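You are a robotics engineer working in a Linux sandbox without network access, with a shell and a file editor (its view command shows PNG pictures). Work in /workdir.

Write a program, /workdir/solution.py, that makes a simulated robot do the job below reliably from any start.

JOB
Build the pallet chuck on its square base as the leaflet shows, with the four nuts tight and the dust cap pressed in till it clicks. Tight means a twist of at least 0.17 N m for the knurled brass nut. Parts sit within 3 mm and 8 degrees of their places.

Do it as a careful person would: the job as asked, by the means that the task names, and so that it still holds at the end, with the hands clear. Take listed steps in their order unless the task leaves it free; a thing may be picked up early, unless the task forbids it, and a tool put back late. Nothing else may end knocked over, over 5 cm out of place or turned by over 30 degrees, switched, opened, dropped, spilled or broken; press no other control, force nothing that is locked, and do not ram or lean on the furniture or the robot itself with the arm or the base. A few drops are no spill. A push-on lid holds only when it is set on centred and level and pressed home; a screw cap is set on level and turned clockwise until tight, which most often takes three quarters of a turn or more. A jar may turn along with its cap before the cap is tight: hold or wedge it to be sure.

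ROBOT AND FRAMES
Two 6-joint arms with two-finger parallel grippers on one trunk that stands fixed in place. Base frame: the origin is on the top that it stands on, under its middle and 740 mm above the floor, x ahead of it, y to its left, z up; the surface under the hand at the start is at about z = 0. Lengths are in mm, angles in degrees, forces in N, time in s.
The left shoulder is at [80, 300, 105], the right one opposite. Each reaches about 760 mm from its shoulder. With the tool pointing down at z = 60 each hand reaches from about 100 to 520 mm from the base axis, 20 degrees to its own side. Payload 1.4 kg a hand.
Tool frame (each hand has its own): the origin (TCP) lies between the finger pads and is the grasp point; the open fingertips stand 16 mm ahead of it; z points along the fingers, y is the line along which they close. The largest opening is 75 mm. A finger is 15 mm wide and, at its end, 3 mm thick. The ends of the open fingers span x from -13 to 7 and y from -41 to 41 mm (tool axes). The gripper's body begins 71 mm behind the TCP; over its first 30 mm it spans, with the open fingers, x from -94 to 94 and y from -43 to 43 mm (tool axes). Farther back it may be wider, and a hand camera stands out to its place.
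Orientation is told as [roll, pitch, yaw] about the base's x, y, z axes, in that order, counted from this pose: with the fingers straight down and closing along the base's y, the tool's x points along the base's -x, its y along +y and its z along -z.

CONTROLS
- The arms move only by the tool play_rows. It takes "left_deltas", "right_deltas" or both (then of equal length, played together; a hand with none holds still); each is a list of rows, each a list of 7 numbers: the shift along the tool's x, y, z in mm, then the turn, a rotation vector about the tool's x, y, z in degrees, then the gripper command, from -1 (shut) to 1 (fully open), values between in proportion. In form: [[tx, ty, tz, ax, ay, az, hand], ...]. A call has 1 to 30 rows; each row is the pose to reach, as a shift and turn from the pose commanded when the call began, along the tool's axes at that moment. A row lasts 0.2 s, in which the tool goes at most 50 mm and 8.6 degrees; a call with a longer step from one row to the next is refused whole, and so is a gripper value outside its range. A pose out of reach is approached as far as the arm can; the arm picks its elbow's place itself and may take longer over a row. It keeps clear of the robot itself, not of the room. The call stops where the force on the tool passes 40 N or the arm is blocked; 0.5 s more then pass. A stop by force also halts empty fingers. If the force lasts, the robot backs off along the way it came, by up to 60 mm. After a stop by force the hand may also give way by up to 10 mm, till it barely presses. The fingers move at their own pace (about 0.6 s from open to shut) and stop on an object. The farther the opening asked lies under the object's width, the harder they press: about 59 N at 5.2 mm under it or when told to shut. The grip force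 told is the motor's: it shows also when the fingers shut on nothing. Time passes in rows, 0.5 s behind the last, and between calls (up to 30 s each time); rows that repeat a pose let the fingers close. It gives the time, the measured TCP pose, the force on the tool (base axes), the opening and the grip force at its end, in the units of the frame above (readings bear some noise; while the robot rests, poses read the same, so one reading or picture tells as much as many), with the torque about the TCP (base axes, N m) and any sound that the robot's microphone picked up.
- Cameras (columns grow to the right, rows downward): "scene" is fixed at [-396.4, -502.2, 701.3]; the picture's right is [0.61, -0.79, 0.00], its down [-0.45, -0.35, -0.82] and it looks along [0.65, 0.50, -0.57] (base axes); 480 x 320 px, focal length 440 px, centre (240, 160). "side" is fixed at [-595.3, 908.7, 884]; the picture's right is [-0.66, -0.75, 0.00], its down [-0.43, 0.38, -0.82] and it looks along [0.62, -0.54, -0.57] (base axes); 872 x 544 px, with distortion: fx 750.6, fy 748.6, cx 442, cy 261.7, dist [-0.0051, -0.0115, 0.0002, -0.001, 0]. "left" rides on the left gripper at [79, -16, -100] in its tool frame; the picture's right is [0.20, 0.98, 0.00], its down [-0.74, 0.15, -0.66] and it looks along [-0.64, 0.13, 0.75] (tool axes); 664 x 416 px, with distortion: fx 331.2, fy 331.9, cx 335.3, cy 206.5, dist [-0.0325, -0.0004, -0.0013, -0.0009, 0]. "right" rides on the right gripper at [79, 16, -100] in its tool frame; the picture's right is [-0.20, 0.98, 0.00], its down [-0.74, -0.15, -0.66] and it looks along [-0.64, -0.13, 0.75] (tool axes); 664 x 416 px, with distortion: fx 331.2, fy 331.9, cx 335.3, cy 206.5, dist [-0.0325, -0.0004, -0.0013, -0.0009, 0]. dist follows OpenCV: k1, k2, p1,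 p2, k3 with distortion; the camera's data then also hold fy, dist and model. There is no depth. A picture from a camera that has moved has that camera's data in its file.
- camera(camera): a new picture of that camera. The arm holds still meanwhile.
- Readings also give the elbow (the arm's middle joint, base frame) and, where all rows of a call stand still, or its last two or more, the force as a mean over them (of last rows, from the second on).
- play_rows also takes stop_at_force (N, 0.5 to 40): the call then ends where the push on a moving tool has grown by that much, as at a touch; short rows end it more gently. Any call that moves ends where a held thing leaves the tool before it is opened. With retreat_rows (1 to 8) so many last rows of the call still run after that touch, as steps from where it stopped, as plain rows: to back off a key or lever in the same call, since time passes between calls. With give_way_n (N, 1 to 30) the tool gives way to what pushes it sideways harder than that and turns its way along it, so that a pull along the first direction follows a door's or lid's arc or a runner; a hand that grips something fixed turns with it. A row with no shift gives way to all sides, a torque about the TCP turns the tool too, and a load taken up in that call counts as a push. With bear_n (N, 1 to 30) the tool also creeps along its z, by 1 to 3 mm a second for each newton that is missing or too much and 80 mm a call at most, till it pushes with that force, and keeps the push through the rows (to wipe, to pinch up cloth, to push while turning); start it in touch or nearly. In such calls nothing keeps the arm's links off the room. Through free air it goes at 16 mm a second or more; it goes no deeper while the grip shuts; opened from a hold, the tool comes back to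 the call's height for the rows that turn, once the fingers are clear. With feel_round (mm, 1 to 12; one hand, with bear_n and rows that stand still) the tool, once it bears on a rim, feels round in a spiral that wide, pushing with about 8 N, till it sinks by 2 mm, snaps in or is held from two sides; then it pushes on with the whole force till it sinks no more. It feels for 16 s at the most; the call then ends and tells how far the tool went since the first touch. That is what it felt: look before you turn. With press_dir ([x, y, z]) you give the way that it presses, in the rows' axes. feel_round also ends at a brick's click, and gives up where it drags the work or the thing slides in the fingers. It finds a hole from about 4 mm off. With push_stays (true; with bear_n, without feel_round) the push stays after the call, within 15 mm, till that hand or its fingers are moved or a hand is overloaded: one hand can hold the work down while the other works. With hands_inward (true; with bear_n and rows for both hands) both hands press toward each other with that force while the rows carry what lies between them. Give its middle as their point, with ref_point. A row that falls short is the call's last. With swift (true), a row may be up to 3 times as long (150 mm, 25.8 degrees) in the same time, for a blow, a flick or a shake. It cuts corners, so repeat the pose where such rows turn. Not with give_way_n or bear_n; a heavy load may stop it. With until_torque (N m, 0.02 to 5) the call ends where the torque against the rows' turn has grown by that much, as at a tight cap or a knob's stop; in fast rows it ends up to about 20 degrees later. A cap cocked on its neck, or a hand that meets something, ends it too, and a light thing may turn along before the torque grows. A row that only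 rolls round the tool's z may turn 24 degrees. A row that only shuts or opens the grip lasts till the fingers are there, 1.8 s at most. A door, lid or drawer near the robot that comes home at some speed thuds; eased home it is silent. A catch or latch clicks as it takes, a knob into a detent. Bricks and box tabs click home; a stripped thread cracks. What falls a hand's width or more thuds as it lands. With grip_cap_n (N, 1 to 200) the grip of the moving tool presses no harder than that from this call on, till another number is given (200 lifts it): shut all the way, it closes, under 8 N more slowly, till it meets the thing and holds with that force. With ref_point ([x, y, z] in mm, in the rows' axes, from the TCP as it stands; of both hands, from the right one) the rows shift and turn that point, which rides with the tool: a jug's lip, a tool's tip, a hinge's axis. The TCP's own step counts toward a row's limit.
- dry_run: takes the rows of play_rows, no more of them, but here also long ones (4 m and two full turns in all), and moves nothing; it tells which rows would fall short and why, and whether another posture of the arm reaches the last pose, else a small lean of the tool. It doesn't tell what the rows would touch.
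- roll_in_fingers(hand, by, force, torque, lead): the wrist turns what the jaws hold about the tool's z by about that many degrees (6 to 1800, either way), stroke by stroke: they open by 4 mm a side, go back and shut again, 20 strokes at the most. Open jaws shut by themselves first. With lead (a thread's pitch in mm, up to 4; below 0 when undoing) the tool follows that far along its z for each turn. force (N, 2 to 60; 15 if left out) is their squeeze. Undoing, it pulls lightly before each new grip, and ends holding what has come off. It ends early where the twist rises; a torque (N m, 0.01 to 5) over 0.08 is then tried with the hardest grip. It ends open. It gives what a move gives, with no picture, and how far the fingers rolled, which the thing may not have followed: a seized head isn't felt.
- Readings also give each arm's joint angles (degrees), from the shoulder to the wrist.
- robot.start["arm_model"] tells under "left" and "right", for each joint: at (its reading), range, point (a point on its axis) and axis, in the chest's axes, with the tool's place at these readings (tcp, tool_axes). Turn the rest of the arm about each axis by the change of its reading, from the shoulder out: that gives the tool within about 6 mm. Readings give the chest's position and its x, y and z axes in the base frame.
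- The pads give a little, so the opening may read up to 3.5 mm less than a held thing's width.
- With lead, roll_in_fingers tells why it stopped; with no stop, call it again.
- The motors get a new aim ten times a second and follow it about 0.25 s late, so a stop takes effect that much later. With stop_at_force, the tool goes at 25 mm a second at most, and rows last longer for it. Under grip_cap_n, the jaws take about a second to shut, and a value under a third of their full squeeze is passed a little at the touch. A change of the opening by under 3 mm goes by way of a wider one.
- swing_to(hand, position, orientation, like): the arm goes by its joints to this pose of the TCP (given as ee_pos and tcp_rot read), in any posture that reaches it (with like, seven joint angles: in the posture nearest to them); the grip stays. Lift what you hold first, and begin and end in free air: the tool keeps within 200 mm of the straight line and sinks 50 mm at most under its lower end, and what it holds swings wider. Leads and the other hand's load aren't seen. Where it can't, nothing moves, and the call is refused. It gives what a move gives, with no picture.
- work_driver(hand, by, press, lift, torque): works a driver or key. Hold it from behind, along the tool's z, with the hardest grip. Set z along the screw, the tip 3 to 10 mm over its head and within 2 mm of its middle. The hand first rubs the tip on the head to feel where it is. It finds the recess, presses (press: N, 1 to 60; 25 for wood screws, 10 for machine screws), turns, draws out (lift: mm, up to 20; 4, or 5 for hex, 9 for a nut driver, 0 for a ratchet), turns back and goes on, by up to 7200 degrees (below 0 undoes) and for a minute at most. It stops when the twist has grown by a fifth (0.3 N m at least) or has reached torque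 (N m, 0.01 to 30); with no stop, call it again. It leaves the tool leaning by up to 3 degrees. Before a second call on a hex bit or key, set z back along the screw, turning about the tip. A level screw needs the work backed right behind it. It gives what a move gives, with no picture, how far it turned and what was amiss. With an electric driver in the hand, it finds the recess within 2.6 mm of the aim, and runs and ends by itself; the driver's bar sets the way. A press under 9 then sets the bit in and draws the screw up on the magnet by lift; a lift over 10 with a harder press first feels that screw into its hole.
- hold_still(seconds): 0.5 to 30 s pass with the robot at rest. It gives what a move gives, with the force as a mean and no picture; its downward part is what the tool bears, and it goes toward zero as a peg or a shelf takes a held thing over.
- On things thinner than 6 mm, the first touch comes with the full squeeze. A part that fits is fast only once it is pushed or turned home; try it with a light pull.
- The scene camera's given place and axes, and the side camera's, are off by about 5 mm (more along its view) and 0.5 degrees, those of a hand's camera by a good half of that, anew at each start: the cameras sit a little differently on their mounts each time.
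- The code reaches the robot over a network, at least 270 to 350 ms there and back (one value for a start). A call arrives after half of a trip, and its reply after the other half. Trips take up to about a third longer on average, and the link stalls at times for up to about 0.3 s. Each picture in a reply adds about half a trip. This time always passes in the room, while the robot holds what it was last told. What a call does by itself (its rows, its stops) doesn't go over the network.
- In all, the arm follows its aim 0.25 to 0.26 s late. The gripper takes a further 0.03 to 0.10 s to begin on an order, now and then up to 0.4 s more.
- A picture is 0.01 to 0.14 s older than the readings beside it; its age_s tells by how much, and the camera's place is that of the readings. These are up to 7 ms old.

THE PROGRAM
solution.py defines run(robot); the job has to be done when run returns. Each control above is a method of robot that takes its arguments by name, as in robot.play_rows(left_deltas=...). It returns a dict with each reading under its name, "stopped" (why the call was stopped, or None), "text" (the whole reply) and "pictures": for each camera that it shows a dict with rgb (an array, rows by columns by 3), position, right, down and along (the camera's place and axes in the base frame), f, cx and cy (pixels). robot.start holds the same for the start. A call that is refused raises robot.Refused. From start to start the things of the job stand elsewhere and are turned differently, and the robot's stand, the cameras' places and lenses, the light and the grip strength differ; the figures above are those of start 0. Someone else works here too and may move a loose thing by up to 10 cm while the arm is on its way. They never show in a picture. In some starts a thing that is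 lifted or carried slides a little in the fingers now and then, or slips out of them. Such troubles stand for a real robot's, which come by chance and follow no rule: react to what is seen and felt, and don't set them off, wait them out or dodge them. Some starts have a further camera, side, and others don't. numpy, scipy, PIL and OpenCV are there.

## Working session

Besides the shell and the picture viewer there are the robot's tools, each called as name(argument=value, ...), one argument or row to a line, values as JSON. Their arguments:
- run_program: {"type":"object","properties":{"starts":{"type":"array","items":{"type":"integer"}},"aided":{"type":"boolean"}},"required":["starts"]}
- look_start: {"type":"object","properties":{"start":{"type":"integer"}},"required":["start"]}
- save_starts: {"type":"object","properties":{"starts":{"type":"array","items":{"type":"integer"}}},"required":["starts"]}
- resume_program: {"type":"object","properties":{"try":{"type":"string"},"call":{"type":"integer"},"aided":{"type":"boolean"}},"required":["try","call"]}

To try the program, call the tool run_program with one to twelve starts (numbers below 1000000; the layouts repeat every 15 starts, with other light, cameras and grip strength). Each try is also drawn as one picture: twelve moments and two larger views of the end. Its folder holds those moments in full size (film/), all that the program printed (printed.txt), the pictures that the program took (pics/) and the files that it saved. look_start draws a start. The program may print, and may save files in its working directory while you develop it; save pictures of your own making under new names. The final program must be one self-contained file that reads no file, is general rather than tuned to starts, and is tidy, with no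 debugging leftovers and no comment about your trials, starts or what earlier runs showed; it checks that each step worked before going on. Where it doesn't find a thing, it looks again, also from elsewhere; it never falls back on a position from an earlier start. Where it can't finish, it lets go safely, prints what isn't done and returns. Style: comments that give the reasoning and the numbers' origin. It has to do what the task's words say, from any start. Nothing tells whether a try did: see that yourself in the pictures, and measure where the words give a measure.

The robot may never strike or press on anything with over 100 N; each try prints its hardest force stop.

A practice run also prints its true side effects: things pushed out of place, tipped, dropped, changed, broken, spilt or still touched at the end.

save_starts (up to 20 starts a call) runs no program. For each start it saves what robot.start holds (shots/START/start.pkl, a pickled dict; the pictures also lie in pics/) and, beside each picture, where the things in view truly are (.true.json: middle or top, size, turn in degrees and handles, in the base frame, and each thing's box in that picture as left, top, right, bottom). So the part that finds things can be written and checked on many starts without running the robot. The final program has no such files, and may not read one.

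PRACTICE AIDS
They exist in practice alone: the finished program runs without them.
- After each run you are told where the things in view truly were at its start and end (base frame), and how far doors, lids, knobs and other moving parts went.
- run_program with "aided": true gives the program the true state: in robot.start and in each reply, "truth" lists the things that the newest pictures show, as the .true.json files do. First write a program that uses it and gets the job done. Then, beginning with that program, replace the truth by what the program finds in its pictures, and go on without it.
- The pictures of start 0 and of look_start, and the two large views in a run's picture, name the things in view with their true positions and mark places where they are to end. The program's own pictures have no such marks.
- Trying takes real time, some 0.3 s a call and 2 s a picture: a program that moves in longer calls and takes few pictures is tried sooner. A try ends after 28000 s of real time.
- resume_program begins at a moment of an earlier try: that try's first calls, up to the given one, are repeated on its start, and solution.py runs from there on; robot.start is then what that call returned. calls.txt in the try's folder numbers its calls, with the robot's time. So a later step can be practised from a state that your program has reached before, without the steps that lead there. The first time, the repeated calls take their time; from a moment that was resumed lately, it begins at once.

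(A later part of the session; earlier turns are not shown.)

```bash
cd /workdir && cat src/a_geom.py src/b_parts.py src/c_vision.py
```

```text
"""Builds the pallet chuck on its base in the leaflet's order: seal, six springs, barrel,
piston, ball cage, cover, four nuts, four key blocks, dust cap.

The arms' readings are off by centimetres and degrees, while the fits have under a
millimetre of play. So everything rests on the hand cameras: the edges of a solid model of
each part are fitted to the pictures. Those fits calibrate the arms, find the parts, tell
how a part lies in the fingers, steer it to its seat and check that it got there.

Lengths are in mm, angles in degrees, forces in N. A pose is a 4 x 4 matrix.
"""
import cmath
import copy
import math
import re
from collections import namedtuple
from functools import cached_property, lru_cache
from itertools import islice, product
from operator import itemgetter

import cv2
import numpy as np
from scipy.ndimage import distance_transform_edt, map_coordinates
from scipy.spatial import ConvexHull
from scipy.spatial.transform import Rotation

# ------------------------------------------------------------------------------ geometry

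UP = np.array([0., 0., 1.])
DOWN = np.diag([-1., 1., -1., 1.])  # the tool at roll = pitch = yaw = 0
norm = np.linalg.norm
first = itemgetter(0)


def shift(x=0., y=0., z=0.):
    pose = np.eye(4)
    pose[:3, 3] = x, y, z
    return pose


def turn(x=0., y=0., z=0.):
    """The turn by a rotation vector."""
    pose = np.eye(4)
    pose[:3, :3] = cv2.Rodrigues(np.radians([float(x), y, z]))[0]
    return pose


def step(six):
    """The pose for three numbers of shift and three of rotation vector."""
    pose = turn(*six[3:6])
    pose[:3, 3] = six[:3]
    return pose


def inv(pose):
    back = np.eye(4)
    back[:3, :3] = pose[:3, :3].T
    back[:3, 3] = -back[:3, :3] @ pose[:3, 3]
    return back


def between(start, end):
    """The six numbers for which start @ step(six) is end."""
    pose = inv(start) @ end
    return np.r_[pose[:3, 3], Rotation.from_matrix(pose[:3, :3]).as_rotvec(degrees=True)]


def apply(pose, points):
    return np.asarray(points, float) @ pose[:3, :3].T + pose[:3, 3]


def about(point, rotation):
    """A rotation in the base's axes, made about a point."""
    return shift(*point) @ rotation @ shift(*-np.asarray(point))


def unit(vectors):
    return vectors / np.maximum(norm(vectors, axis=-1, keepdims=True), 1e-9)


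def wrap(angle, period=360.):
    return (angle + period / 2) % period - period / 2


def bearing(vector):
    return math.degrees(math.atan2(vector[1], vector[0]))


def yaw_of(pose):
    return bearing(pose[:, 0])


def tilt_of(pose):
    return math.degrees(math.acos(np.clip(pose[2, 2], -1, 1)))


def upright(pose, z):
    """The same place and heading, standing level at the height z."""
    return shift(*pose[:2, 3], z) @ turn(z=yaw_of(pose))


class Trouble(Exception):
    """A step did not go as planned; whoever catches this looks again and retries."""


class Hopeless(Trouble):
    """Trouble that another try would not cure."""
# --------------------------------------------------------------------------------- parts

# An upright prism, solid or cut in from above: round with the radius a, or a box of half
# sizes a and b. A bevel sets the upper rim back into the material.
Prism = namedtuple('Prism', 'solid low high a b x y bevel', defaults=(0, 0, 0, 0))


class Shape:
    """A solid made of prisms, with points along its edges."""
    MARCH = np.r_[np.geomspace(.6, 8, 8), np.arange(10, 120, 3)]  # steps along a sight line

    def __init__(self, *prisms):
        self.prisms = prisms
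        self.height = max(p.high for p in prisms)
        self.radius = max(math.hypot(p.a, p.b) for p in prisms)
        self.middle = self.height / 2 * UP
        # Lower rims lie in shadow, so they weigh less.
        self.rims = np.vstack([self.rim(p, p.high, -p.bevel if p.solid else p.bevel, 1)
                               + self.rim(p, p.low, 0, .3) for p in prisms])

    @staticmethod
    def rim(p, z, wider, weight):
        """Rows of point, tangent and weight round a prism."""
        a, b = p.a + wider, p.b + wider
        if p.b:
            rows = [(a * (i - j * u), b * (j + i * u), -j, i)
                    for i, j in ((1, 0), (0, 1), (-1, 0), (0, -1))
                    for u in np.linspace(-.85, .85, int(4 + (b if i else a) / 2))]
        else:
            rows = [(a * math.cos(t), a * math.sin(t), -math.sin(t), math.cos(t))
                    for t in np.linspace(0, 2 * math.pi, int(10 + 1.8 * a), endpoint=False)]
        return [(p.x + x, p.y + y, z, u, v, 0, weight) for x, y, u, v in rows]

    def edges(self, eye):
        """The rows of all rims and upright outlines that can be seen from a point."""
        rows = []
        for p in (p for p in self.prisms if p.solid):
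            if p.b:  # the big plates' corners are rounded off and give no edge
                feet = [(i * p.a, j * p.b) for i in (1, -1) for j in (1, -1) if p.a < 30]
            else:
                far, way = cmath.polar(complex(eye[0] - p.x, eye[1] - p.y))
                half = math.acos(p.a / max(far, p.a))
                feet = [(p.a * math.cos(t), p.a * math.sin(t)) for t in (way + half, way - half)]
            heights = np.linspace(p.low, p.high, int(3 + (p.high - p.low) / 2.5))[1:-1]
            rows += [(p.x + x, p.y + y, z, 0, 0, 1, 1) for x, y in feet for z in heights]
        rows = np.vstack([self.rims, *rows])
        return rows[~self.hides(rows[:, :3], eye)]

    def hides(self, points, eye):
        lines = points[:, None] + unit(eye - points)[:, None] * self.MARCH[:, None]
        x, y, z = np.ascontiguousarray(lines.transpose(2, 0, 1), np.float32)
        inside = np.zeros(x.shape, bool)
        for p in self.prisms:
            u, v = x - p.x, y - p.y
            hit = (abs(u) < p.a) & (abs(v) < p.b) if p.b else u * u + v * v < p.a ** 2
            hit &= z > p.low
            inside = inside | hit & (z < p.high) if p.solid else inside & ~hit
        return inside.any(1)

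    def lowest(self, pose):
        return min(apply(pose, self.rims[:, :3])[:, 2].min(), pose[2, 3])

    def distance(self, points):
        """How far points lie outside the solid prisms."""
        x, y, z = np.moveaxis(points, -1, 0)
        return np.min([np.maximum(np.maximum(abs(x - p.x) - p.a, abs(y - p.y) - p.b) if p.b
                                  else np.hypot(x - p.x, y - p.y) - p.a,
                                  np.maximum(z - p.high, p.low - z))
                       for p in self.prisms if p.solid], 0)


class Stack(list):
    """Several (shape, pose) that act as one shape."""

    def edges(self, eye):
        rows = []
        for shape, pose in self:
            own = shape.edges(apply(inv(pose), eye))
            rows.append(np.c_[apply(pose, own[:, :3]), own[:, 3:6] @ pose[:3, :3].T, own[:, 6]])
        rows = np.vstack(rows)
        return rows[~self.hides(rows[:, :3], eye)]

    def hides(self, points, eye):
        hidden = np.zeros(len(points), bool)
        for shape, pose in self:
            hidden |= shape.hides(apply(inv(pose), points), apply(inv(pose), eye))
        return hidden

    def distance(self, points):
        return np.min([shape.distance(apply(inv(pose), points)) for shape, pose in self], 0)


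def tube(height, outer, inner, bevel=0.):
    return Shape(Prism(1, 0, height, outer, bevel=bevel), Prism(0, 0, height, inner, bevel=bevel))


# All sizes were measured in close views of the parts. A part's frame is under its middle.
POCKETS = [apply(turn(z=60 * i), (22, 0, 0))[:2] for i in range(6)]
STUDS = [(52, 52), (-52, -52), (52, -52), (-52, 52)]  # crosswise, as nuts are tightened
SLOTS = [(10.4, 6.4, 45, 0), (10.4, 6.4, -45, 0), (6.4, 10.4, 0, 45), (6.4, 10.4, 0, -45)]

# period: the turn after which a part looks the same (0 if it is round). rests: the height
# at which it is laid out. bands: level rings (height, inner and outer radius) with the
# colour that shows there, or with '-' the colour that does not.
Kind = namedtuple('Kind', 'name count period rests shape bands')
BASE = Kind('base', 1, 180, 0,
            Shape(Prism(1, 2.4, 22, 65, 65, bevel=.3), Prism(1, 22, 32, 33.45),
                  *(Prism(0, 8, 32, 6.67, 0, *xy) for xy in POCKETS),
                  *(Prism(1, 22, 81.2, 3, 0, *xy, 1) for xy in STUDS)),
            ((32, 0, 30, 'grey'), (22, 42, 60, 'black'), (32, 0, 12, '-black'),
             (22, 105, 115, '-black')))
SEAL = Kind('seal', 1, 0, 12, tube(4, 48.9, 34.6), ((4, 37, 47, 'red'), (4, 15, 27, '-red')))
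SPRING = Kind('spring', 6, 0, 0, tube(25, 6, 3.9),
              ((23, 0, 5, 'yellow'), (3, 0, 5, 'yellow'), (12, 10, 18, 'wood')))
BARREL = Kind('barrel', 1, 0, 0,
              Shape(Prism(1, 1.5, 34, 49, bevel=.25), Prism(0, 1.5, 32.5, 34.45)),
              ((34, 37, 47, 'grey'), (34, 52, 60, 'wood')))
PISTON = Kind('piston', 1, 0, 0,
              Shape(Prism(1, 1, 8.7, 33.5, bevel=.6), Prism(1, 9.3, 24.7, 14, bevel=.35),
                    Prism(0, 9.3, 24.5, 9, bevel=.4)),
              ((9, 18, 31, 'grey'), (9, 38, 46, 'wood')))
CAGE = Kind('ball cage', 1, 0, 0, tube(17.8, 20, 14.8, .25),
            ((17, 15, 19, 'yellow'), (3, 15, 19, 'yellow'), (9, 26, 32, 'wood')))
COVER = Kind('cover', 1, 90, 0,
             Shape(Prism(1, 0, 10, 65, 65), Prism(1, 10, 24.8, 29, bevel=.3),
                   Prism(0, 0, 24.3, 21.2, bevel=.7),
                   *(Prism(0, 0, 10, 3.6, 0, *xy) for xy in STUDS),
                   *(Prism(0, 3, 10, *slot) for slot in SLOTS)),
             ((10, 42, 62, 'teal'), (25, 22, 28, '-teal'), (10, 80, 95, 'wood')))
NUT = Kind('nut', 4, 0, 0, tube(14, 11, 3.5, .4),
           ((10, 4, 10, 'yellow'), (2, 4, 10, 'yellow'), (7, 17, 23, 'wood')))
KEY = Kind('key block', 4, 180, 0, Shape(Prism(1, .5, 26.6, 9.9, 5.9, bevel=.5)),
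           ((27, 0, 5, 'grey'), (27, 14, 22, 'wood')))
CAP = Kind('dust cap', 1, 0, 0,
           Shape(Prism(1, 8, 9.7, 24.7), Prism(1, 9.7, 24.7, 10.9, bevel=.5)),
           ((10, 0, 22, 'orange'), (10, 30, 36, 'wood')))
KINDS = (BASE, COVER, SEAL, BARREL, PISTON, CAP, CAGE, NUT, SPRING, KEY)  # large to small
FITTINGS = Shape(Prism(1, 0, 20, 50, 78))  # the room that the base's brass air fittings take


def leeway(kind):
    """How far under and over its seat a part may show once it is put there. Views differ by
    3 mm; a nut may slide down its stud, and the cap is yet to be pressed home."""
    return -9 if kind is NUT else -3, 7 if kind is CAP else 3


def tilts(kind):
    """The tilts at which a part can rest on the bare top. Overturned, the cap and the piston
    lean on their knob and their rim."""
    if kind.shape.radius < 22:
        return 0, 90, 180
    return (0, 133) if kind is CAP else (0, 141, 180) if kind is PISTON else (0,)


def lies(kind):
    """The ways in which a dropped part may show, as poses about its middle: a small one
    upright or on a side, a flat one level, with an edge on something, or overturned."""
    poses = [turn(z=yaw) for yaw in range(0, kind.period or 1, 15)]
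    if 90 in tilts(kind):
        poses += [turn(z=way) @ turn(y=90) @ face for way in range(0, 180, 15)
                  for face in poses[::6]]
    else:
        poses += [turn(z=way) @ turn(y=tilt) @ turn(z=-way) @ pose
                  for tilt in (9, 19, 30, *tilts(kind)[1:])
                  for way in range(0, 360, 20 if 90 < tilt < 180 else 45) for pose in poses]
    return [pose @ shift(*-kind.shape.middle) for pose in poses]
# -------------------------------------------------------------------------------- vision

# A finger's outline in the tool frame, with y counted from its pad.
FINGER = np.array([(-49.6, 1.4, -38), (-5.4, -.9, 13), (7.8, -.9, 13), (7.8, 1.9, 13),
                   (8.3, 6.4, -14.1), (8.6, 23.1, -55)])
FINGER_ROOT = np.array([(8.6, 25, -58), (8.6, 0, -58), (-20, 22, -71), (-20, 0, -71),
                        (-66, 0, -60)])
PALM = np.array([(x, y, z) for x in (-80, -18) for y in (-68, 68) for z in (-58, -85)])

# score: how well the model's edges run along the picture's, from -1 to 1. shown: the share
# of them that is in view. weight: the inverse covariance of the pose.
Fit = namedtuple('Fit', 'pose score shown weight')


def fingers(points, opening):
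    return [(points + [0, opening / 2, 0]) * [1, side, 1] for side in (1, -1)]


class Hull:
    """A convex body that can hide edges."""

    def __init__(self, corners):
        self.faces = ConvexHull(corners).equations

    def hides(self, points, eye):
        lines = points[:, None] + unit(eye - points)[:, None] * Shape.MARCH[2:, None]
        return ((lines @ self.faces[:, :3].T + self.faces[:, 3]).max(2) < .6).any(1)


def ramp(values, zero, one):
    return np.clip((values - zero) / (one - zero), 0, 1)


def sample(image, pixels, outside=0.):
    pixels = pixels.astype(np.float32)
    return cv2.remap(image, pixels[..., 0], pixels[..., 1], cv2.INTER_LINEAR,
                     borderValue=(outside,) * 3)


def square(half, spacing):
    """A level grid of points round the origin."""
    ticks = np.arange(-round(half / spacing), round(half / spacing) + 1) * spacing
    return np.stack(np.meshgrid(ticks, ticks, [0.], indexing='ij'), -1)[:, :, 0]


def best_of(points, scores, least, apart):
    """The points that score highest, best first, and no two of them close together."""
    while scores.max() > least:
        spot = points.reshape(-1, 3)[scores.argmax()]
        scores[norm(points - spot, axis=-1) < apart] = 0
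        yield spot


class View:
    """One picture of a hand camera. pose is the camera's, and may be corrected later."""

    def __init__(self, picture, pose, wood=None):
        self.pose, self.shot = pose, None
        self.focal = picture['f'], picture.get('fy', picture['f'])
        self.centre = picture['cx'] - .5, picture['cy'] - .5  # pixel middles are whole numbers
        self.distortion = [float(k) for k in picture.get('dist', np.zeros(5))]
        self.rgb = picture['rgb']
        self.open = np.zeros(self.rgb.shape[:2], np.float32)  # 1 where nothing is in the way
        self.open[3:-3, 3:-3] = 1
        self.wood = self.find_wood(self.tints(5), wood)

    def tints(self, stride=1):
        """log(red / green), log(green / blue) and log(green)."""
        rgb = cv2.GaussianBlur(np.float32(self.rgb), (0, 0), .8)[::stride, ::stride]
        red, green, blue = np.moveaxis(np.log(rgb + 8), 2, 0)
        return np.array([red - green, green - blue, green])

    @cached_property
    def light(self):
        """Blur acts on the light itself, so only there does an edge stay in its place."""
        return cv2.GaussianBlur(np.float32(np.linspace(0, 1, 256) ** 2.2)[self.rgb], (0, 0), .6)

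    @cached_property
    def grain(self):
        return self.directions(cv2.GaussianBlur(2 * np.sqrt(np.float32(self.rgb)), (0, 0), .6))

    @cached_property
    def colours(self):
        """Soft masks, from the tints as counted from the wood's."""
        a, b, shade = self.tints() - self.wood[:, None, None]
        grey = ramp(a + b, -.1, -.22) * ramp(a, -.45, -.33)
        return {'grey': grey, 'black': grey * ramp(shade, .1, -.6),
                'wood': ramp(abs(a + b - .03), .19, .13) * ramp(abs(a - b), .2, .12),
                'yellow': ramp(b - a, .08, .22) * ramp(b, .05, .2),
                'orange': ramp(a, .12, .25) * ramp(b, -.05, .1) * ramp(b - a, .45, .25),
                'red': ramp(a - b, .25, .45), 'teal': ramp(a, -.28, -.42)}

    @staticmethod
    def directions(image):
        """Each pixel's edge direction as a doubled angle, of length 1 for any clear edge."""
        gx, gy = cv2.Sobel(image, -1, 1, 0), cv2.Sobel(image, -1, 0, 1)
        xx, yy, xy = (gx * gx).sum(2), (gy * gy).sum(2), (gx * gy).sum(2)
        return np.dstack([yy - xx, -2 * xy]) / (xx + yy + 40)[..., None]

    def tinted(self, kind):
        """The picture to fit a kind in. A spring's coils make false edges, so for springs
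        it holds only what is yellower than the wood, with the gaps filled."""
        if kind is not SPRING:
            return self
        view = copy.copy(self)
        yellow = self.light[..., 1] - self.light[..., 2] * math.exp(2.2 * self.wood[1] + .15)
        yellow = cv2.morphologyEx(np.maximum(yellow, .001), cv2.MORPH_CLOSE,
                                  cv2.getStructuringElement(cv2.MORPH_ELLIPSE, (9, 9)))
        view.light = np.dstack([yellow] * 3)
        view.grain = self.directions(cv2.GaussianBlur(25 * view.light ** .45, (0, 0), .6))
        return view

    @staticmethod
    def find_wood(tints, known):
        """The wooden top's tint: the commonest warm one. It tells the colour cast, which
        stays for a camera, and the exposure, which doesn't."""
        tints = tints[:, :60].reshape(3, -1).T  # the rows beyond look at the wall
        warmth = tints[:, 0] + tints[:, 1]
        wood = known.copy() if known is not None else np.median(
            tints[warmth >= .6 * np.percentile(warmth, 88)], 0)
        for _ in range(6):
            near = tints[norm(tints[:, :2] - wood[:2], axis=1) < .07]
            if len(near) > 50:
                free = slice(0 if known is None else 2, 3)
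                wood[free] = np.median(near, 0)[free]
        return wood

    def project(self, points):
        return self.lens(*np.moveaxis(np.float32(apply(inv(self.pose), points)), -1, 0))

    def lens(self, x, y, z):
        x, y = x / np.maximum(z, .01), y / np.maximum(z, .01)
        k1, k2, p1, p2 = self.distortion[:4]
        r = x * x + y * y
        near = r < 3  # the lens's formula holds only about as far as the picture reaches
        gain = 1 + near * (k1 * r + k2 * r * r + 2 * (p1 * y + p2 * x))
        return np.stack([(x * gain + near * r * p2) * self.focal[0] + self.centre[0],
                         (y * gain + near * r * p1) * self.focal[1] + self.centre[1]], -1)

    def block_hand(self, opening):
        """Leaves out what the gripper covers; for a pose that is in the tool frame."""
        for body in (*fingers(np.vstack([FINGER, FINGER_ROOT]), opening), PALM):
            hull = cv2.convexHull(self.project(body).round().astype(np.int32))
            cv2.fillConvexPoly(self.open, hull, 0)
            cv2.polylines(self.open, [hull], True, 0, 7)

    def unblocked(self):
        """The same picture with the fingers left in, for what lies between them."""
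        view = copy.copy(self)
        view.light, view.grain = self.light, self.grain
        view.open = np.pad(np.ones_like(self.open[3:-3, 3:-3]), 3)
        return view

    def edges(self, shape, pose, others=()):
        """The shape's edge rows that show in the picture, and their share of all.
        others are the (shape, pose) of what may hide them."""
        eye = self.pose[:3, 3]
        rows = shape.edges(apply(inv(pose), eye))
        points = apply(pose, rows[:, :3])
        shown = sample(self.open, self.project(points[None]))[0] > .9
        shown &= ~Stack(others).hides(points, eye)
        return rows[shown], np.average(shown, weights=rows[:, 6])

    def trace(self, rows, pose):
        """The pixels of edge rows and the edges' directions there."""
        pixels = self.project(apply(pose, rows[:, :3]))
        return pixels, unit(self.project(apply(pose, rows[:, :3] + .3 * rows[:, 3:6])) - pixels)

    def agreement(self, rows, pose, shifts, grain):
        """The score of edge rows for each of some shifts of their pose."""
        u, v = self.trace(rows, pose)[1].T
        wanted = np.float32(np.c_[u * u - v * v, 2 * u * v] * rows[:, 6:] / rows[:, 6].sum())
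        points = np.float32(apply(inv(self.pose) @ pose, rows[:, :3]).T)[:, None]
        shifts = np.float32(shifts @ self.pose[:3, :3]).T[..., None]
        return np.concatenate([
            np.tensordot(sample(grain, self.lens(*points + shifts[:, i:i + 100])), wanted)
            for i in range(0, shifts.shape[1], 100)])

    def snap(self, rows, pose, reach):
        """Looks across each edge, up to reach pixels, for the picture's own edge."""
        pixels, along = self.trace(rows, pose)
        across = along[:, ::-1] * [1, -1]
        ticks = np.arange(-reach - 1, reach + 1.1, .5)
        lines = pixels[:, None] + across[:, None] * ticks[:, None]
        light = sum(sample(self.light, lines + along[:, None] * k) for k in (-1, 0, 1)) / 3
        light /= (light.mean(1, keepdims=True) + .01) ** .75
        slope = norm(light[:, 2:] - light[:, :-2], axis=2)
        before, here, after = slope[:, :-2], slope[:, 1:-1], slope[:, 2:]
        peaks = (here > before) * (here >= after) * here
        best = np.argmax(peaks * np.exp(-.5 * (ticks[2:-2] / reach) ** 2), 1)
        before, here, after, peak = (values[np.arange(len(best)), best]
                                     for values in (before, here, after, peaks))
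        offset = ticks[best + 2] + .25 * (after - before) / np.maximum(
            2 * here - before - after, 1e-6) * (peak > 0)
        return pixels + across * offset[:, None], across, ramp(peak, .04, .12) * rows[:, 6]

    def align(self, rows, prior, spread, reaches):
        """Moves a pose till its edge rows lie on the picture's; a robust Gauss-Newton fit.
        spread: the standard deviations of the pose about prior, in its own axes."""
        pose, stiffness = prior, np.diag(np.power(spread, -2.))
        for reach in reaches:
            found, across, trust = self.snap(rows, pose, reach)
            tried = np.array([apply(pose @ step(six), rows[:, :3]) for six in .05 * np.eye(7, 6)])
            *moved, miss = ((self.project(tried) - found) * across).sum(2)
            slopes = (moved - miss).T / .05
            away, change = between(prior, pose), np.zeros(6)
            for power in (1, 1, 2, 2, 2):
                share = trust / (1 + ((miss + slopes @ change) / (.4 + reach / 4)) ** 2) ** power
                weight = slopes.T * share @ slopes
                change = -np.linalg.solve(weight + stiffness,
                                          slopes.T @ (share * miss) + stiffness @ away)
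            pose = pose @ step(change)
        return pose, weight

    def fit(self, shape, pose, spread, others=(), reaches=(3, 2, 2)):
        rows, shown = self.edges(shape, pose, others)
        if len(rows) < 8:
            return Fit(pose, 0., 0., np.zeros((6, 6)))
        pose, weight = self.align(rows, pose, spread, reaches)
        return Fit(pose, self.agreement(rows, pose, np.zeros((1, 3)), self.grain)[0],
                   shown, weight)

    def search(self, shape, poses, shifts, spread, others=(), tries=1, reaches=(3, 2, 2)):
        """Tries each pose at each shift, and fits the shape from the best few."""
        grain, starts = cv2.GaussianBlur(self.grain, (0, 0), 1.2), []
        shifts = shifts.reshape(-1, 3)
        for pose in poses:
            rows = self.edges(shape, pose, others)[0]
            if len(rows) >= 8:
                scores = self.agreement(rows, pose, shifts, grain)
                starts.append((scores.max(), shift(*shifts[scores.argmax()]) @ pose))
        starts.sort(key=lambda start: -start[0])
        return max((self.fit(shape, start, spread, others, reaches=reaches)
                    for _, start in starts[:tries]), key=lambda fit: fit.score,
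                   default=Fit(poses[0], 0., 0., np.zeros((6, 6))))

    def likeness(self, bands, points, spacing):
        """How well the colours suit a part's bands at each point of a grid, from 0 to 1."""
        likeness = 1
        for z, inner, outer, colour in bands:
            pixels = self.project(points + [0, 0, z])
            seen = sample(self.open, pixels)
            match = sample(self.colours[colour.lstrip('-')], pixels)
            radii = norm(square(outer, spacing), axis=2)
            band = np.float32((radii >= inner) & (radii <= outer))
            share, seen = (cv2.filter2D(image, -1, band / band.sum())
                           for image in (seen * abs(colour.startswith('-') - match), seen))
            likeness = likeness * share / np.maximum(seen, .5)
        return likeness

    def spots(self, kind, middle, half):
        """The places in a level square whose colours suit a part best."""
        spacing = 2 if kind.shape.radius < 25 else 3
        points = square(half + 1.5 * kind.shape.radius + 10, spacing) + middle
        likeness = self.likeness(kind.bands, points, spacing)
        size = 1 + 2 * int(max(10, kind.shape.radius / 2) / spacing)
        peaks = (likeness >= cv2.dilate(likeness, np.ones((size, size)))) & (likeness > .2)
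        peaks &= abs(points - middle).max(2) <= half
        order = np.argsort(-likeness[peaks])[:kind.count + 3]
        return list(zip(points[peaks][order], likeness[peaks][order]))

    def locate(self, kind, spot):
        """The best fit of a part that stands near a spot, at any heading."""
        far = norm(spot - self.pose[:3, 3])
        headings = range(0, kind.period or 1, 15 if kind is KEY else 6)
        return self.search(kind.shape, [shift(*spot) @ turn(z=yaw) for yaw in headings],
                           square(5 + kind.shape.radius / 8, min(1.25, far / 250)),
                           (5, 5, .7 + far / 200, .4, .4, 8), tries=2)

    def detect(self, kind):
        """Every (merit, fit) of what looks like a part of this kind on the top."""
        found = []
        middle = np.r_[self.pose[:2, 3] + 170 * unit(self.pose[:2, 2]), kind.rests]
        for spot, likeness in self.spots(kind, middle, 350):
            if norm(spot - self.pose[:3, 3]) < 560:  # a spring is 7 pixels wide there
                fit = self.locate(kind, spot)
                if fit.score > .4 and fit.shown > .4:
                    found.append((fit.score * min(1, likeness + .3), fit))
        return found


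class Panel(list):
    """Views from several sides that find a part together, whichever way it lies."""

    def outlines(self, kind, middle, half):
        """The places round a point where edges suggest a large part, best first."""
        shifts = np.vstack([square(half, 5).reshape(-1, 3) + z * UP for z in range(12, 63, 5)])
        rows = kind.shape.rims[kind.shape.rims[:, 6] > .5][::4]
        grains = [cv2.GaussianBlur(view.grain * view.open[..., None], (0, 0), 3) for view in self]
        scores = np.max([sum(view.agreement(rows, shift(*middle[:2]) @ lie, shifts, grain)
                             for view, grain in zip(self, grains)) for lie in lies(kind)], 0)
        return best_of(shifts + (*middle[:2], 0), scores, .3, 30)

    def locate(self, kind, spot, others):
        """The best (score, pose) of a part with its middle or its top near a spot."""
        spacing, lean = (1.5, 1.5) if kind.shape.radius < 22 else (2.5, 6)
        shifts = spacing * (np.indices((11, 11, 17)).reshape(3, -1).T - (5, 5, 11))
        grains, starts = [cv2.GaussianBlur(view.grain, (0, 0), spacing) for view in self], []
        for lie in lies(kind):
            pose, scores = shift(*spot) @ lie, np.zeros(len(shifts))
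            for view, grain in zip(self, grains):
                rows, shown = view.edges(kind.shape, pose, others)
                if len(rows) >= 8:
                    rows = rows[::1 + len(rows) // 120]
                    scores += shown * view.agreement(rows, pose, shifts, grain)
            starts.append((scores.max(), shift(*spot + shifts[scores.argmax()]), lie))
        return max((self.fit(Stack([(kind.shape, lie)]), middle, (4, 4, 4, lean, lean, 6), others)
                    for _, middle, lie in sorted(starts, key=first)[-4:]), key=first)

    def fit(self, shape, pose, spread, others):
        """Pools the views' fits by their weights. One view alone cannot earn the full score."""
        for reaches in ((6, 4), (4, 3), (3, 2), (2, 2)):
            fits = [view.fit(shape, pose, spread, others, reaches) for view in self]
            pose = pose @ step(np.linalg.solve(
                sum(fit.weight for fit in fits) + np.diag(np.power(spread, -2.)),
                sum(fit.weight @ between(pose, fit.pose) for fit in fits)))
        fits = [view.fit(shape, pose, [.5] * 6, others, (2, 2)) for view in self]
        return (sum(fit.score * fit.shown for fit in fits)
                / max(1.3, sum(fit.shown for fit in fits)), pose @ shape[0][1])


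def leaf_through(views):
    """Each view with its camera's pose as now known. Its layers take 13 MB, so they are
    dropped after use."""
    for view in views:
        view.pose = view.shot.pose()
        yield view
        for layer in ('light', 'grain', 'colours'):
            vars(view).pop(layer, None)
```

```bash
cd /workdir && cat src/d_arm.py
```

```text
# ---------------------------------------------------------------------------------- arms

class Linkage:
    """Closed-form kinematics of one arm, with the sizes from the robot's arm model.

    A posture q is (swing, shoulder, elbow, wrist pitch, wrist lean, roll). It is zero with
    the upper arm upright, the forearm ahead and the fingers down; the joints turn about
    z, y, y, y, x and z. Points in the arm's plane are complex: height + i * reach.
    """
    AXES = np.eye(3)[[2, 1, 1, 1, 0, 2]]
    ZERO = np.array([0., 0., 90., 90., 90., 0.])  # the joints' readings in that posture

    def __init__(self, model, chest):
        real = [i for i, axis in enumerate(model['axis']) if any(axis)]
        at, limits, points, axes = (np.array(model[key], float)[real]
                                    for key in ('at', 'range', 'point', 'axis'))
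        moved, joints, signs = shift(*chest), [], []
        for point, axis, angle, own in zip(points, axes, self.ZERO - at, self.AXES):
            joints.append(apply(moved, point))
            signs.append(np.sign(moved[:3, :3] @ axis @ own))
            moved = moved @ about(point, turn(*unit(axis) * angle))
        self.limits = np.sort((limits - self.ZERO[:, None]) * np.array(signs)[:, None]).T
        self.limits[0, 2] = -62  # the elbow is straight, and so of no use, at -76
        self.foot = joints[0] * [1, 1, 0]
        wrist = np.r_[joints[5][:2], joints[4][2]]  # where the last two axes cross
        self.hand = shift(*apply(moved, model['tcp']) - wrist) @ DOWN
        plane = [complex(p[2], p[0] - self.foot[0]) for p in (*joints[1:4], wrist)]
        self.links = np.diff(plane, prepend=0)

    def joints(self, q):
        """The shoulder, the elbow, the wrist's pitch joint and the wrist's centre."""
        plane = np.cumsum(self.links * np.exp(1j * np.radians(np.cumsum([0, *q[1:4]]))))
        swing = math.radians(q[0])
        return self.foot + np.array([plane.imag * math.cos(swing),
                                     plane.imag * math.sin(swing), plane.real]).T

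    def forward(self, q):
        pose = turn(z=q[0]) @ turn(y=q[1] + q[2] + q[3]) @ turn(x=q[4]) @ turn(z=q[5])
        pose[:3, 3] = self.joints(q)[3]
        return pose @ self.hand

    def inverse(self, pose):
        """The elbow-up posture, whatever the joints' limits; None if it is too far."""
        wrist = pose @ inv(self.hand)
        x, y, z = wrist[:3, 3] - self.foot
        swing = bearing((x, y))
        rest = turn(z=-swing) @ wrist
        pitch = math.atan2(rest[0, 2], rest[2, 2])
        mount, upper, fore, last = self.links
        span = complex(z, math.hypot(x, y)) - mount - last * cmath.exp(1j * pitch)
        cosine = (abs(span) ** 2 + abs(upper) ** 2 - abs(fore) ** 2) / (2 * abs(span * upper))
        if abs(cosine) >= 1:
            return None
        shoulder = cmath.phase(span / upper) - math.acos(cosine)
        forearm = cmath.phase((span - upper * cmath.exp(1j * shoulder)) / fore)
        return np.array([swing, *np.degrees([
            shoulder, forearm - shoulder, pitch - forearm,
            -math.asin(max(-1, min(1, rest[1, 2]))), math.atan2(rest[1, 0], rest[1, 1])])])

    def margin(self, q):
        """How far a posture is from the nearest joint limit."""
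        return -90. if q is None else min((q - self.limits[0]).min(), (self.limits[1] - q).min())


class Flaws:
    """How an arm truly lies, given its motors' posture. Its numbers are fitted to pictures."""
    # Usual value and spread of: the six joints' zeros, the sag of the four joints that bear
    # weight, the swing's backlash, the foot's shift and tilt, the fingertips' shift, and
    # the camera's turn about them.
    USUAL, SPREAD = np.array(
        [(0, .5), (0, .8), (0, 1), (0, 3), (0, 2), (0, 3), (.3, .3), (.25, .4), (.6, .5), (.75, .4),
         (.1, .05), (0, 1.5), (0, 1.5), (1, 1.5), (0, .25), (-.65, .35),
         (0, .6), (0, .6), (-.7, 1), (0, .3), (0, .3), (0, .3)]).T

    def __init__(self, linkage, home, numbers):
        self.linkage, self.home, self.numbers = linkage, home, numbers
        self.zeros, self.sags, self.backlash, foot, tilt, tips, camera = np.split(
            numbers, [6, 10, 11, 14, 16, 19])
        self.foot, self.tips, self.camera = turn(*tilt), shift(*tips), turn(*camera)
        # The reading of the TCP's place is right in the home posture.
        off = linkage.forward(home) - self.tool(home)
        self.foot = shift(*off[:3, 3] + foot) @ self.foot

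    def changed(self, change):
        return Flaws(self.linkage, self.home, self.numbers + change)

    def bends(self, q):
        """By how much each joint is off: sag goes with the level lever of what it bears."""
        upper, fore, hand, lean, roll = np.radians([*np.cumsum(q[1:4]), *q[4:]])
        wrist = -math.sin(hand) - .1 * math.cos(roll)
        elbow = math.cos(fore - .24) + .3 * wrist
        levers = (.9 * math.sin(upper) + .55 * elbow, elbow, wrist,
                  .2 * math.sin(roll) - math.sin(lean))
        return self.zeros + [0, *self.sags * levers, 0]

    def tool(self, q, slack=0.):
        """slack, from -1 to 1, is where the swing's motor stands in its backlash."""
        q = q + self.bends(q)
        q[:1] -= slack * self.backlash
        return self.foot @ self.linkage.forward(q) @ self.tips

    def posture(self, tool):
        """The motors' posture for a true pose of the tool, or None if it is out of reach."""
        true = self.linkage.inverse(inv(self.foot) @ tool @ inv(self.tips))
        if true is None:
            return None
        q = true - self.bends(true - self.bends(true))
        return q if self.linkage.margin(q) > 1 else None


class Arm:
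    """One arm with its camera. Callers deal in true poses of the tool, or in postures."""

    def __init__(self, robot, name, sounds):
        self.robot, self.name, self.reply, self.sounds = robot, name, robot.start, sounds
        self.side = 1 if name == 'left' else -1
        self.linkage = Linkage(robot.start['arm_model'][name], robot.start['chest position'])
        self.q = self.aim = self.linkage.inverse(self.read())  # as read, and as commanded
        self.flaws = Flaws(self.linkage, self.q, Flaws.USUAL)
        self.slack, self.hang = 0., np.zeros(6)
        self.in_step = True  # whether aim is just what the robot holds as its command
        self.asked, self.force = 75., 200  # the opening and the squeeze that the fingers are told
        self.held = None  # the Thing in the fingers, with its pose in the tool frame
        self.caution = 0.  # by how much elbow_room has proved too generous
        self.find_camera(robot.start['pictures'][name])

    def read(self):
        pose = shift(*self.reply[self.name + '_ee_pos'])
        pose[:3, :3] = Rotation.from_euler('xyz', self.reply[self.name + '_tcp_rot'],
                                           degrees=True).as_matrix()
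        return pose @ DOWN

    @property
    def tool(self):
        return self.flaws.tool(self.q, self.slack)

    @property
    def opening(self):
        return self.reply[self.name + '_gripper_width']

    @property
    def push(self):
        return self.reply[self.name + '_wrist_force'][2]

    @property
    def twist(self):
        """The torque against a clockwise turn, in N m."""
        return self.reply[self.name + '_moment'][2]

    def find_camera(self, picture):
        """The camera sits up to 7 mm off its given place; the open fingers show where."""
        given = shift(*picture['position'])
        given[:3, :3] = Rotation.from_matrix(
            np.transpose([picture[axis] for axis in ('right', 'down', 'along')])).as_matrix()
        view = View(picture, inv(self.read()) @ given)
        rows = np.array([(*a + (b - a) * t, *unit(b - a), 1)
                         for line in fingers(FINGER, self.opening) for a, b in zip(line, line[1:])
                         for t in np.linspace(0, 1, int(3 + norm(b - a) / 3.5))[1:-1]])
        shifts = np.vstack([square(10, .75).reshape(-1, 3) + z * UP for z in range(-14, 15, 2)])
        shifts = shifts @ view.pose[:3, :3].T
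        scores = view.agreement(rows, np.eye(4), shifts, cv2.GaussianBlur(view.grain, (0, 0), 1.5))
        seen, _ = view.align(rows, shift(*shifts[scores.argmax()]), (8, 8, 8, .5, .5, .5),
                             (6, 4, 3, 2, 2))
        self.mount = view.pose = shift(*-seen[:3, 3]) @ view.pose
        view.block_hand(0)
        self.window = view  # in the tool frame: what shows past the shut fingers

    def camera(self, q, slack, flaws):
        return flaws.tool(q, slack) @ flaws.camera @ self.mount

    def look(self):
        picture = self.robot.camera(camera=self.name)['pictures'][self.name]
        view = View(picture, self.mount, self.window.wood)
        view.block_hand(self.opening)
        view.shot = Shot(self, self.q, self.slack)
        view.pose = view.shot.pose()
        return view

    def note(self, reply):
        """Takes in the readings of a reply."""
        self.reply, before = reply, self.q
        self.sounds += re.findall(r'\b(click|snap|pop)', reply['text'])
        q = self.linkage.inverse(self.read())
        self.q = self.aim if q is None else q
        self.slack = np.clip(self.slack + (self.q[0] - before[0]) / .1, -1, 1)

    def steps(self, postures, pace=45, sweep=8):
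        """Postures from the first to the last, near enough to each other to be rows."""
        steps = []
        for a, b in zip(postures, postures[1:]):
            poses = [self.linkage.forward(q) for q in np.linspace(a, b, 6)]
            sixes = 5 * np.array([between(*pair) for pair in zip(poses, poses[1:])])
            count = max(norm(sixes[:, :3], axis=1).max() / pace,
                        norm(sixes[:, 3:], axis=1).max() / sweep)
            steps += list(np.linspace(a, b, 2 + int(count))[1:])
        return steps

    def play(self, postures, pace=45, swift=False):
        """Goes through postures; pace is the way per row."""
        steps = self.steps([self.aim, *postures], pace, 25 if swift else 8)
        for begin in range(0, len(steps), 30):
            start, some = self.linkage.forward(self.aim), steps[begin:begin + 30]
            rows = [[*map(float, between(start, self.linkage.forward(q))),
                     float(self.asked / 37.5 - 1)] for q in some]
            try:
                reply = self.robot.play_rows(**{self.name + '_deltas': rows},
                                             grip_cap_n=self.force, swift=swift)
            except self.robot.Refused as refusal:
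                raise Trouble(f'a move was refused: {refusal}') from None
            self.aim = some[-1]
            self.note(reply)
            if reply['stopped'] or 'out of reach' in reply['text']:
                self.aim, self.in_step = self.q, False
                if 'meet the robot' in reply['text']:
                    self.caution = min(self.caution + 3, 9)
                raise Trouble(f'the {self.name} arm stopped: {reply["stopped"] or "out of reach"}')

    def fall_in_step(self):
        """Rows count from the last command, which a stop changes; swing_to sets it anew."""
        pose = self.linkage.forward(self.aim)
        angles = Rotation.from_matrix((pose @ DOWN)[:3, :3]).as_euler('xyz', degrees=True)
        try:
            self.note(self.robot.swing_to(
                hand=self.name, position=pose[:3, 3].tolist(), orientation=angles.tolist(),
                like=list(self.reply[self.name + '_joint angles'])))
            self.in_step = True
        except self.robot.Refused:
            pass  # the command is only a little off, and the next journey tries again

    def reach(self, tool):
        q = self.flaws.posture(tool)
        if q is None:
            raise Trouble(f'{tool[:3, 3].round()} is out of the {self.name} arm\'s reach')
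        return q

    def elbow_room(self, q, opening):
        """How much nearer the hand may come to the robot, to about 5 mm. The distances
        that the robot keeps are read off its dry runs: from the gripper's body, its camera
        and its fingers to the upper arm's axis and to a slab inside each arm's foot."""
        shoulder, elbow = self.linkage.joints(q)[:2]
        points = apply(self.linkage.forward(q), [(-40, 0, -84), (82, -18 * self.side, -145),
                                                 (-2, opening / 2, 3), (-2, -opening / 2, 3)])
        along, upper = unit(elbow - shoulder), points - shoulder
        upper -= np.outer(np.maximum(upper @ along, 0), along)
        feet = np.maximum(abs(abs(points) - abs(self.linkage.foot)) - [10, 80, 53], 0)
        gaps = norm([upper, feet], axis=2) - [[118, 68, 56, 56], [102, 32, 39, 39]]
        return gaps.min() - self.caution

    def eased(self, tool):
        """The posture for a pose in free air. If it takes that, the fingers are tilted
        outward to reach it, and the hand is moved outward to keep off the arm."""
        out = unit((tool[:3, 3] - self.linkage.foot) * [1, 1, 0])
        for way in range(0, 150, 5):
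            tilted = (self.flaws.posture(shift(*out * way) @ about(
                tool[:3, 3], turn(*np.cross(out, UP) * tilt)) @ tool) for tilt in range(0, 50, 3))
            q = next((q for q in tilted if q is not None), None)
            if q is None or self.elbow_room(q, max(self.opening, self.asked)) > 10:
                return q
        return None

    def perch(self, swing, radius, roll, z=170):
        """The posture with the fingers down at a place given from the arm's own foot."""
        return self.eased(shift(*self.linkage.foot) @ turn(z=swing) @ shift(radius, 0, z)
                          @ turn(z=roll) @ DOWN)

    def hang_free(self, share=1.):
        """Notes by how much the arm, with its load, hangs off its command in free air."""
        self.hang = self.hang + share * (self.aim - self.q - self.hang)

    def line(self, tool, pace=20):
        """Goes straight to a pose. What the arm now lies off its command is made up for, but
        only 4 mm more than in free air: more is no friction but a touch, and would press. An
        empty hand is allowed 10 sideways, which the friction takes at full reach."""
        start = self.tool
        six = between(start, tool)
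        lag = self.linkage.forward(self.aim) - self.linkage.forward(self.q + self.hang)
        lag = norm(lag[:3, 3] * (1 if self.held else [.4, .4, 1]))
        trim = self.hang + (self.aim - self.q - self.hang) * 4 / max(4, lag)
        trim[:1] += self.slack * self.flaws.backlash
        shares = np.linspace(0, 1, 2 + int(max(norm(six[:3]) / 12, norm(six[3:]) / 7)))[1:-1]
        way = [self.flaws.posture(start @ step(six * share)) for share in shares]
        self.play([q + trim for q in way + [self.reach(tool)] * 2 if q is not None], pace)

    def settle(self, tool, tolerance, free=False):
        """The joints stick and slip by a millimetre, so corrects till the readings agree.
        Returns the miss that is left. free: the pose lies in free air."""
        for tries in range(8):
            miss = norm((tool - self.tool)[:3, 3] * [1, 1, .4])
            there = miss < tolerance * (1 + tries / 8)
            if free and (there or tries < 3):
                self.hang_free(.5)  # each reading has the friction in it, one way or the other
            if there or tries == 7:
                return miss
            self.line(tool)

    def rub(self, tool, stretch):
        """Circles round a pose on one stretch of a spiral, 1 mm wider with each turn. Sideways
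        the arm is as soft as 0.2 N/mm, so a part that finds its hole meanwhile stays in it."""
        radii = np.sqrt(4 + .75 * (28 * stretch + np.arange(28)))  # 2.4 mm from row to row
        way = [self.flaws.posture(shift(*apply(turn(z=360 * radius), (radius, 0, 0))) @ tool)
               for radius in radii] + [self.reach(tool)] * 2
        self.play([q + self.hang for q in way if q is not None])

    def grip(self, opening, force=200):
        self.asked, self.force = min(opening, 75.), force
        self.play([self.aim])

    def lift(self, rise):
        """Slowly up; but in one go after a stop, as rows that end too near the robot are void."""
        q = self.eased(shift(z=rise) @ self.tool)
        if q is not None and self.in_step:
            self.line(self.flaws.tool(q), 9)
        elif q is not None:
            self.play([q])

    def let_go(self):
        """Takes the strain off first, or the arm would spring aside as the fingers open."""
        self.hang = np.zeros(6)
        if self.asked == 0:
            self.play([self.q], 8)
            self.held = None
            self.grip(self.opening + 5)
        self.lift(25)


class Shot:
    """Where an arm stood for a picture."""

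    def __init__(self, arm, q, slack):
        self.arm, self.q, self.slack = arm, q, slack
        back = inv(self.pose())
        # How the camera moves, in its own frame, with a hundredth of each of the flaws.
        self.nudges = np.array([back @ arm.camera(q, slack, arm.flaws.changed(change))
                                for change in .01 * np.eye(len(Flaws.USUAL))])

    def pose(self):
        return self.arm.camera(self.q, self.slack, self.arm.flaws)
```

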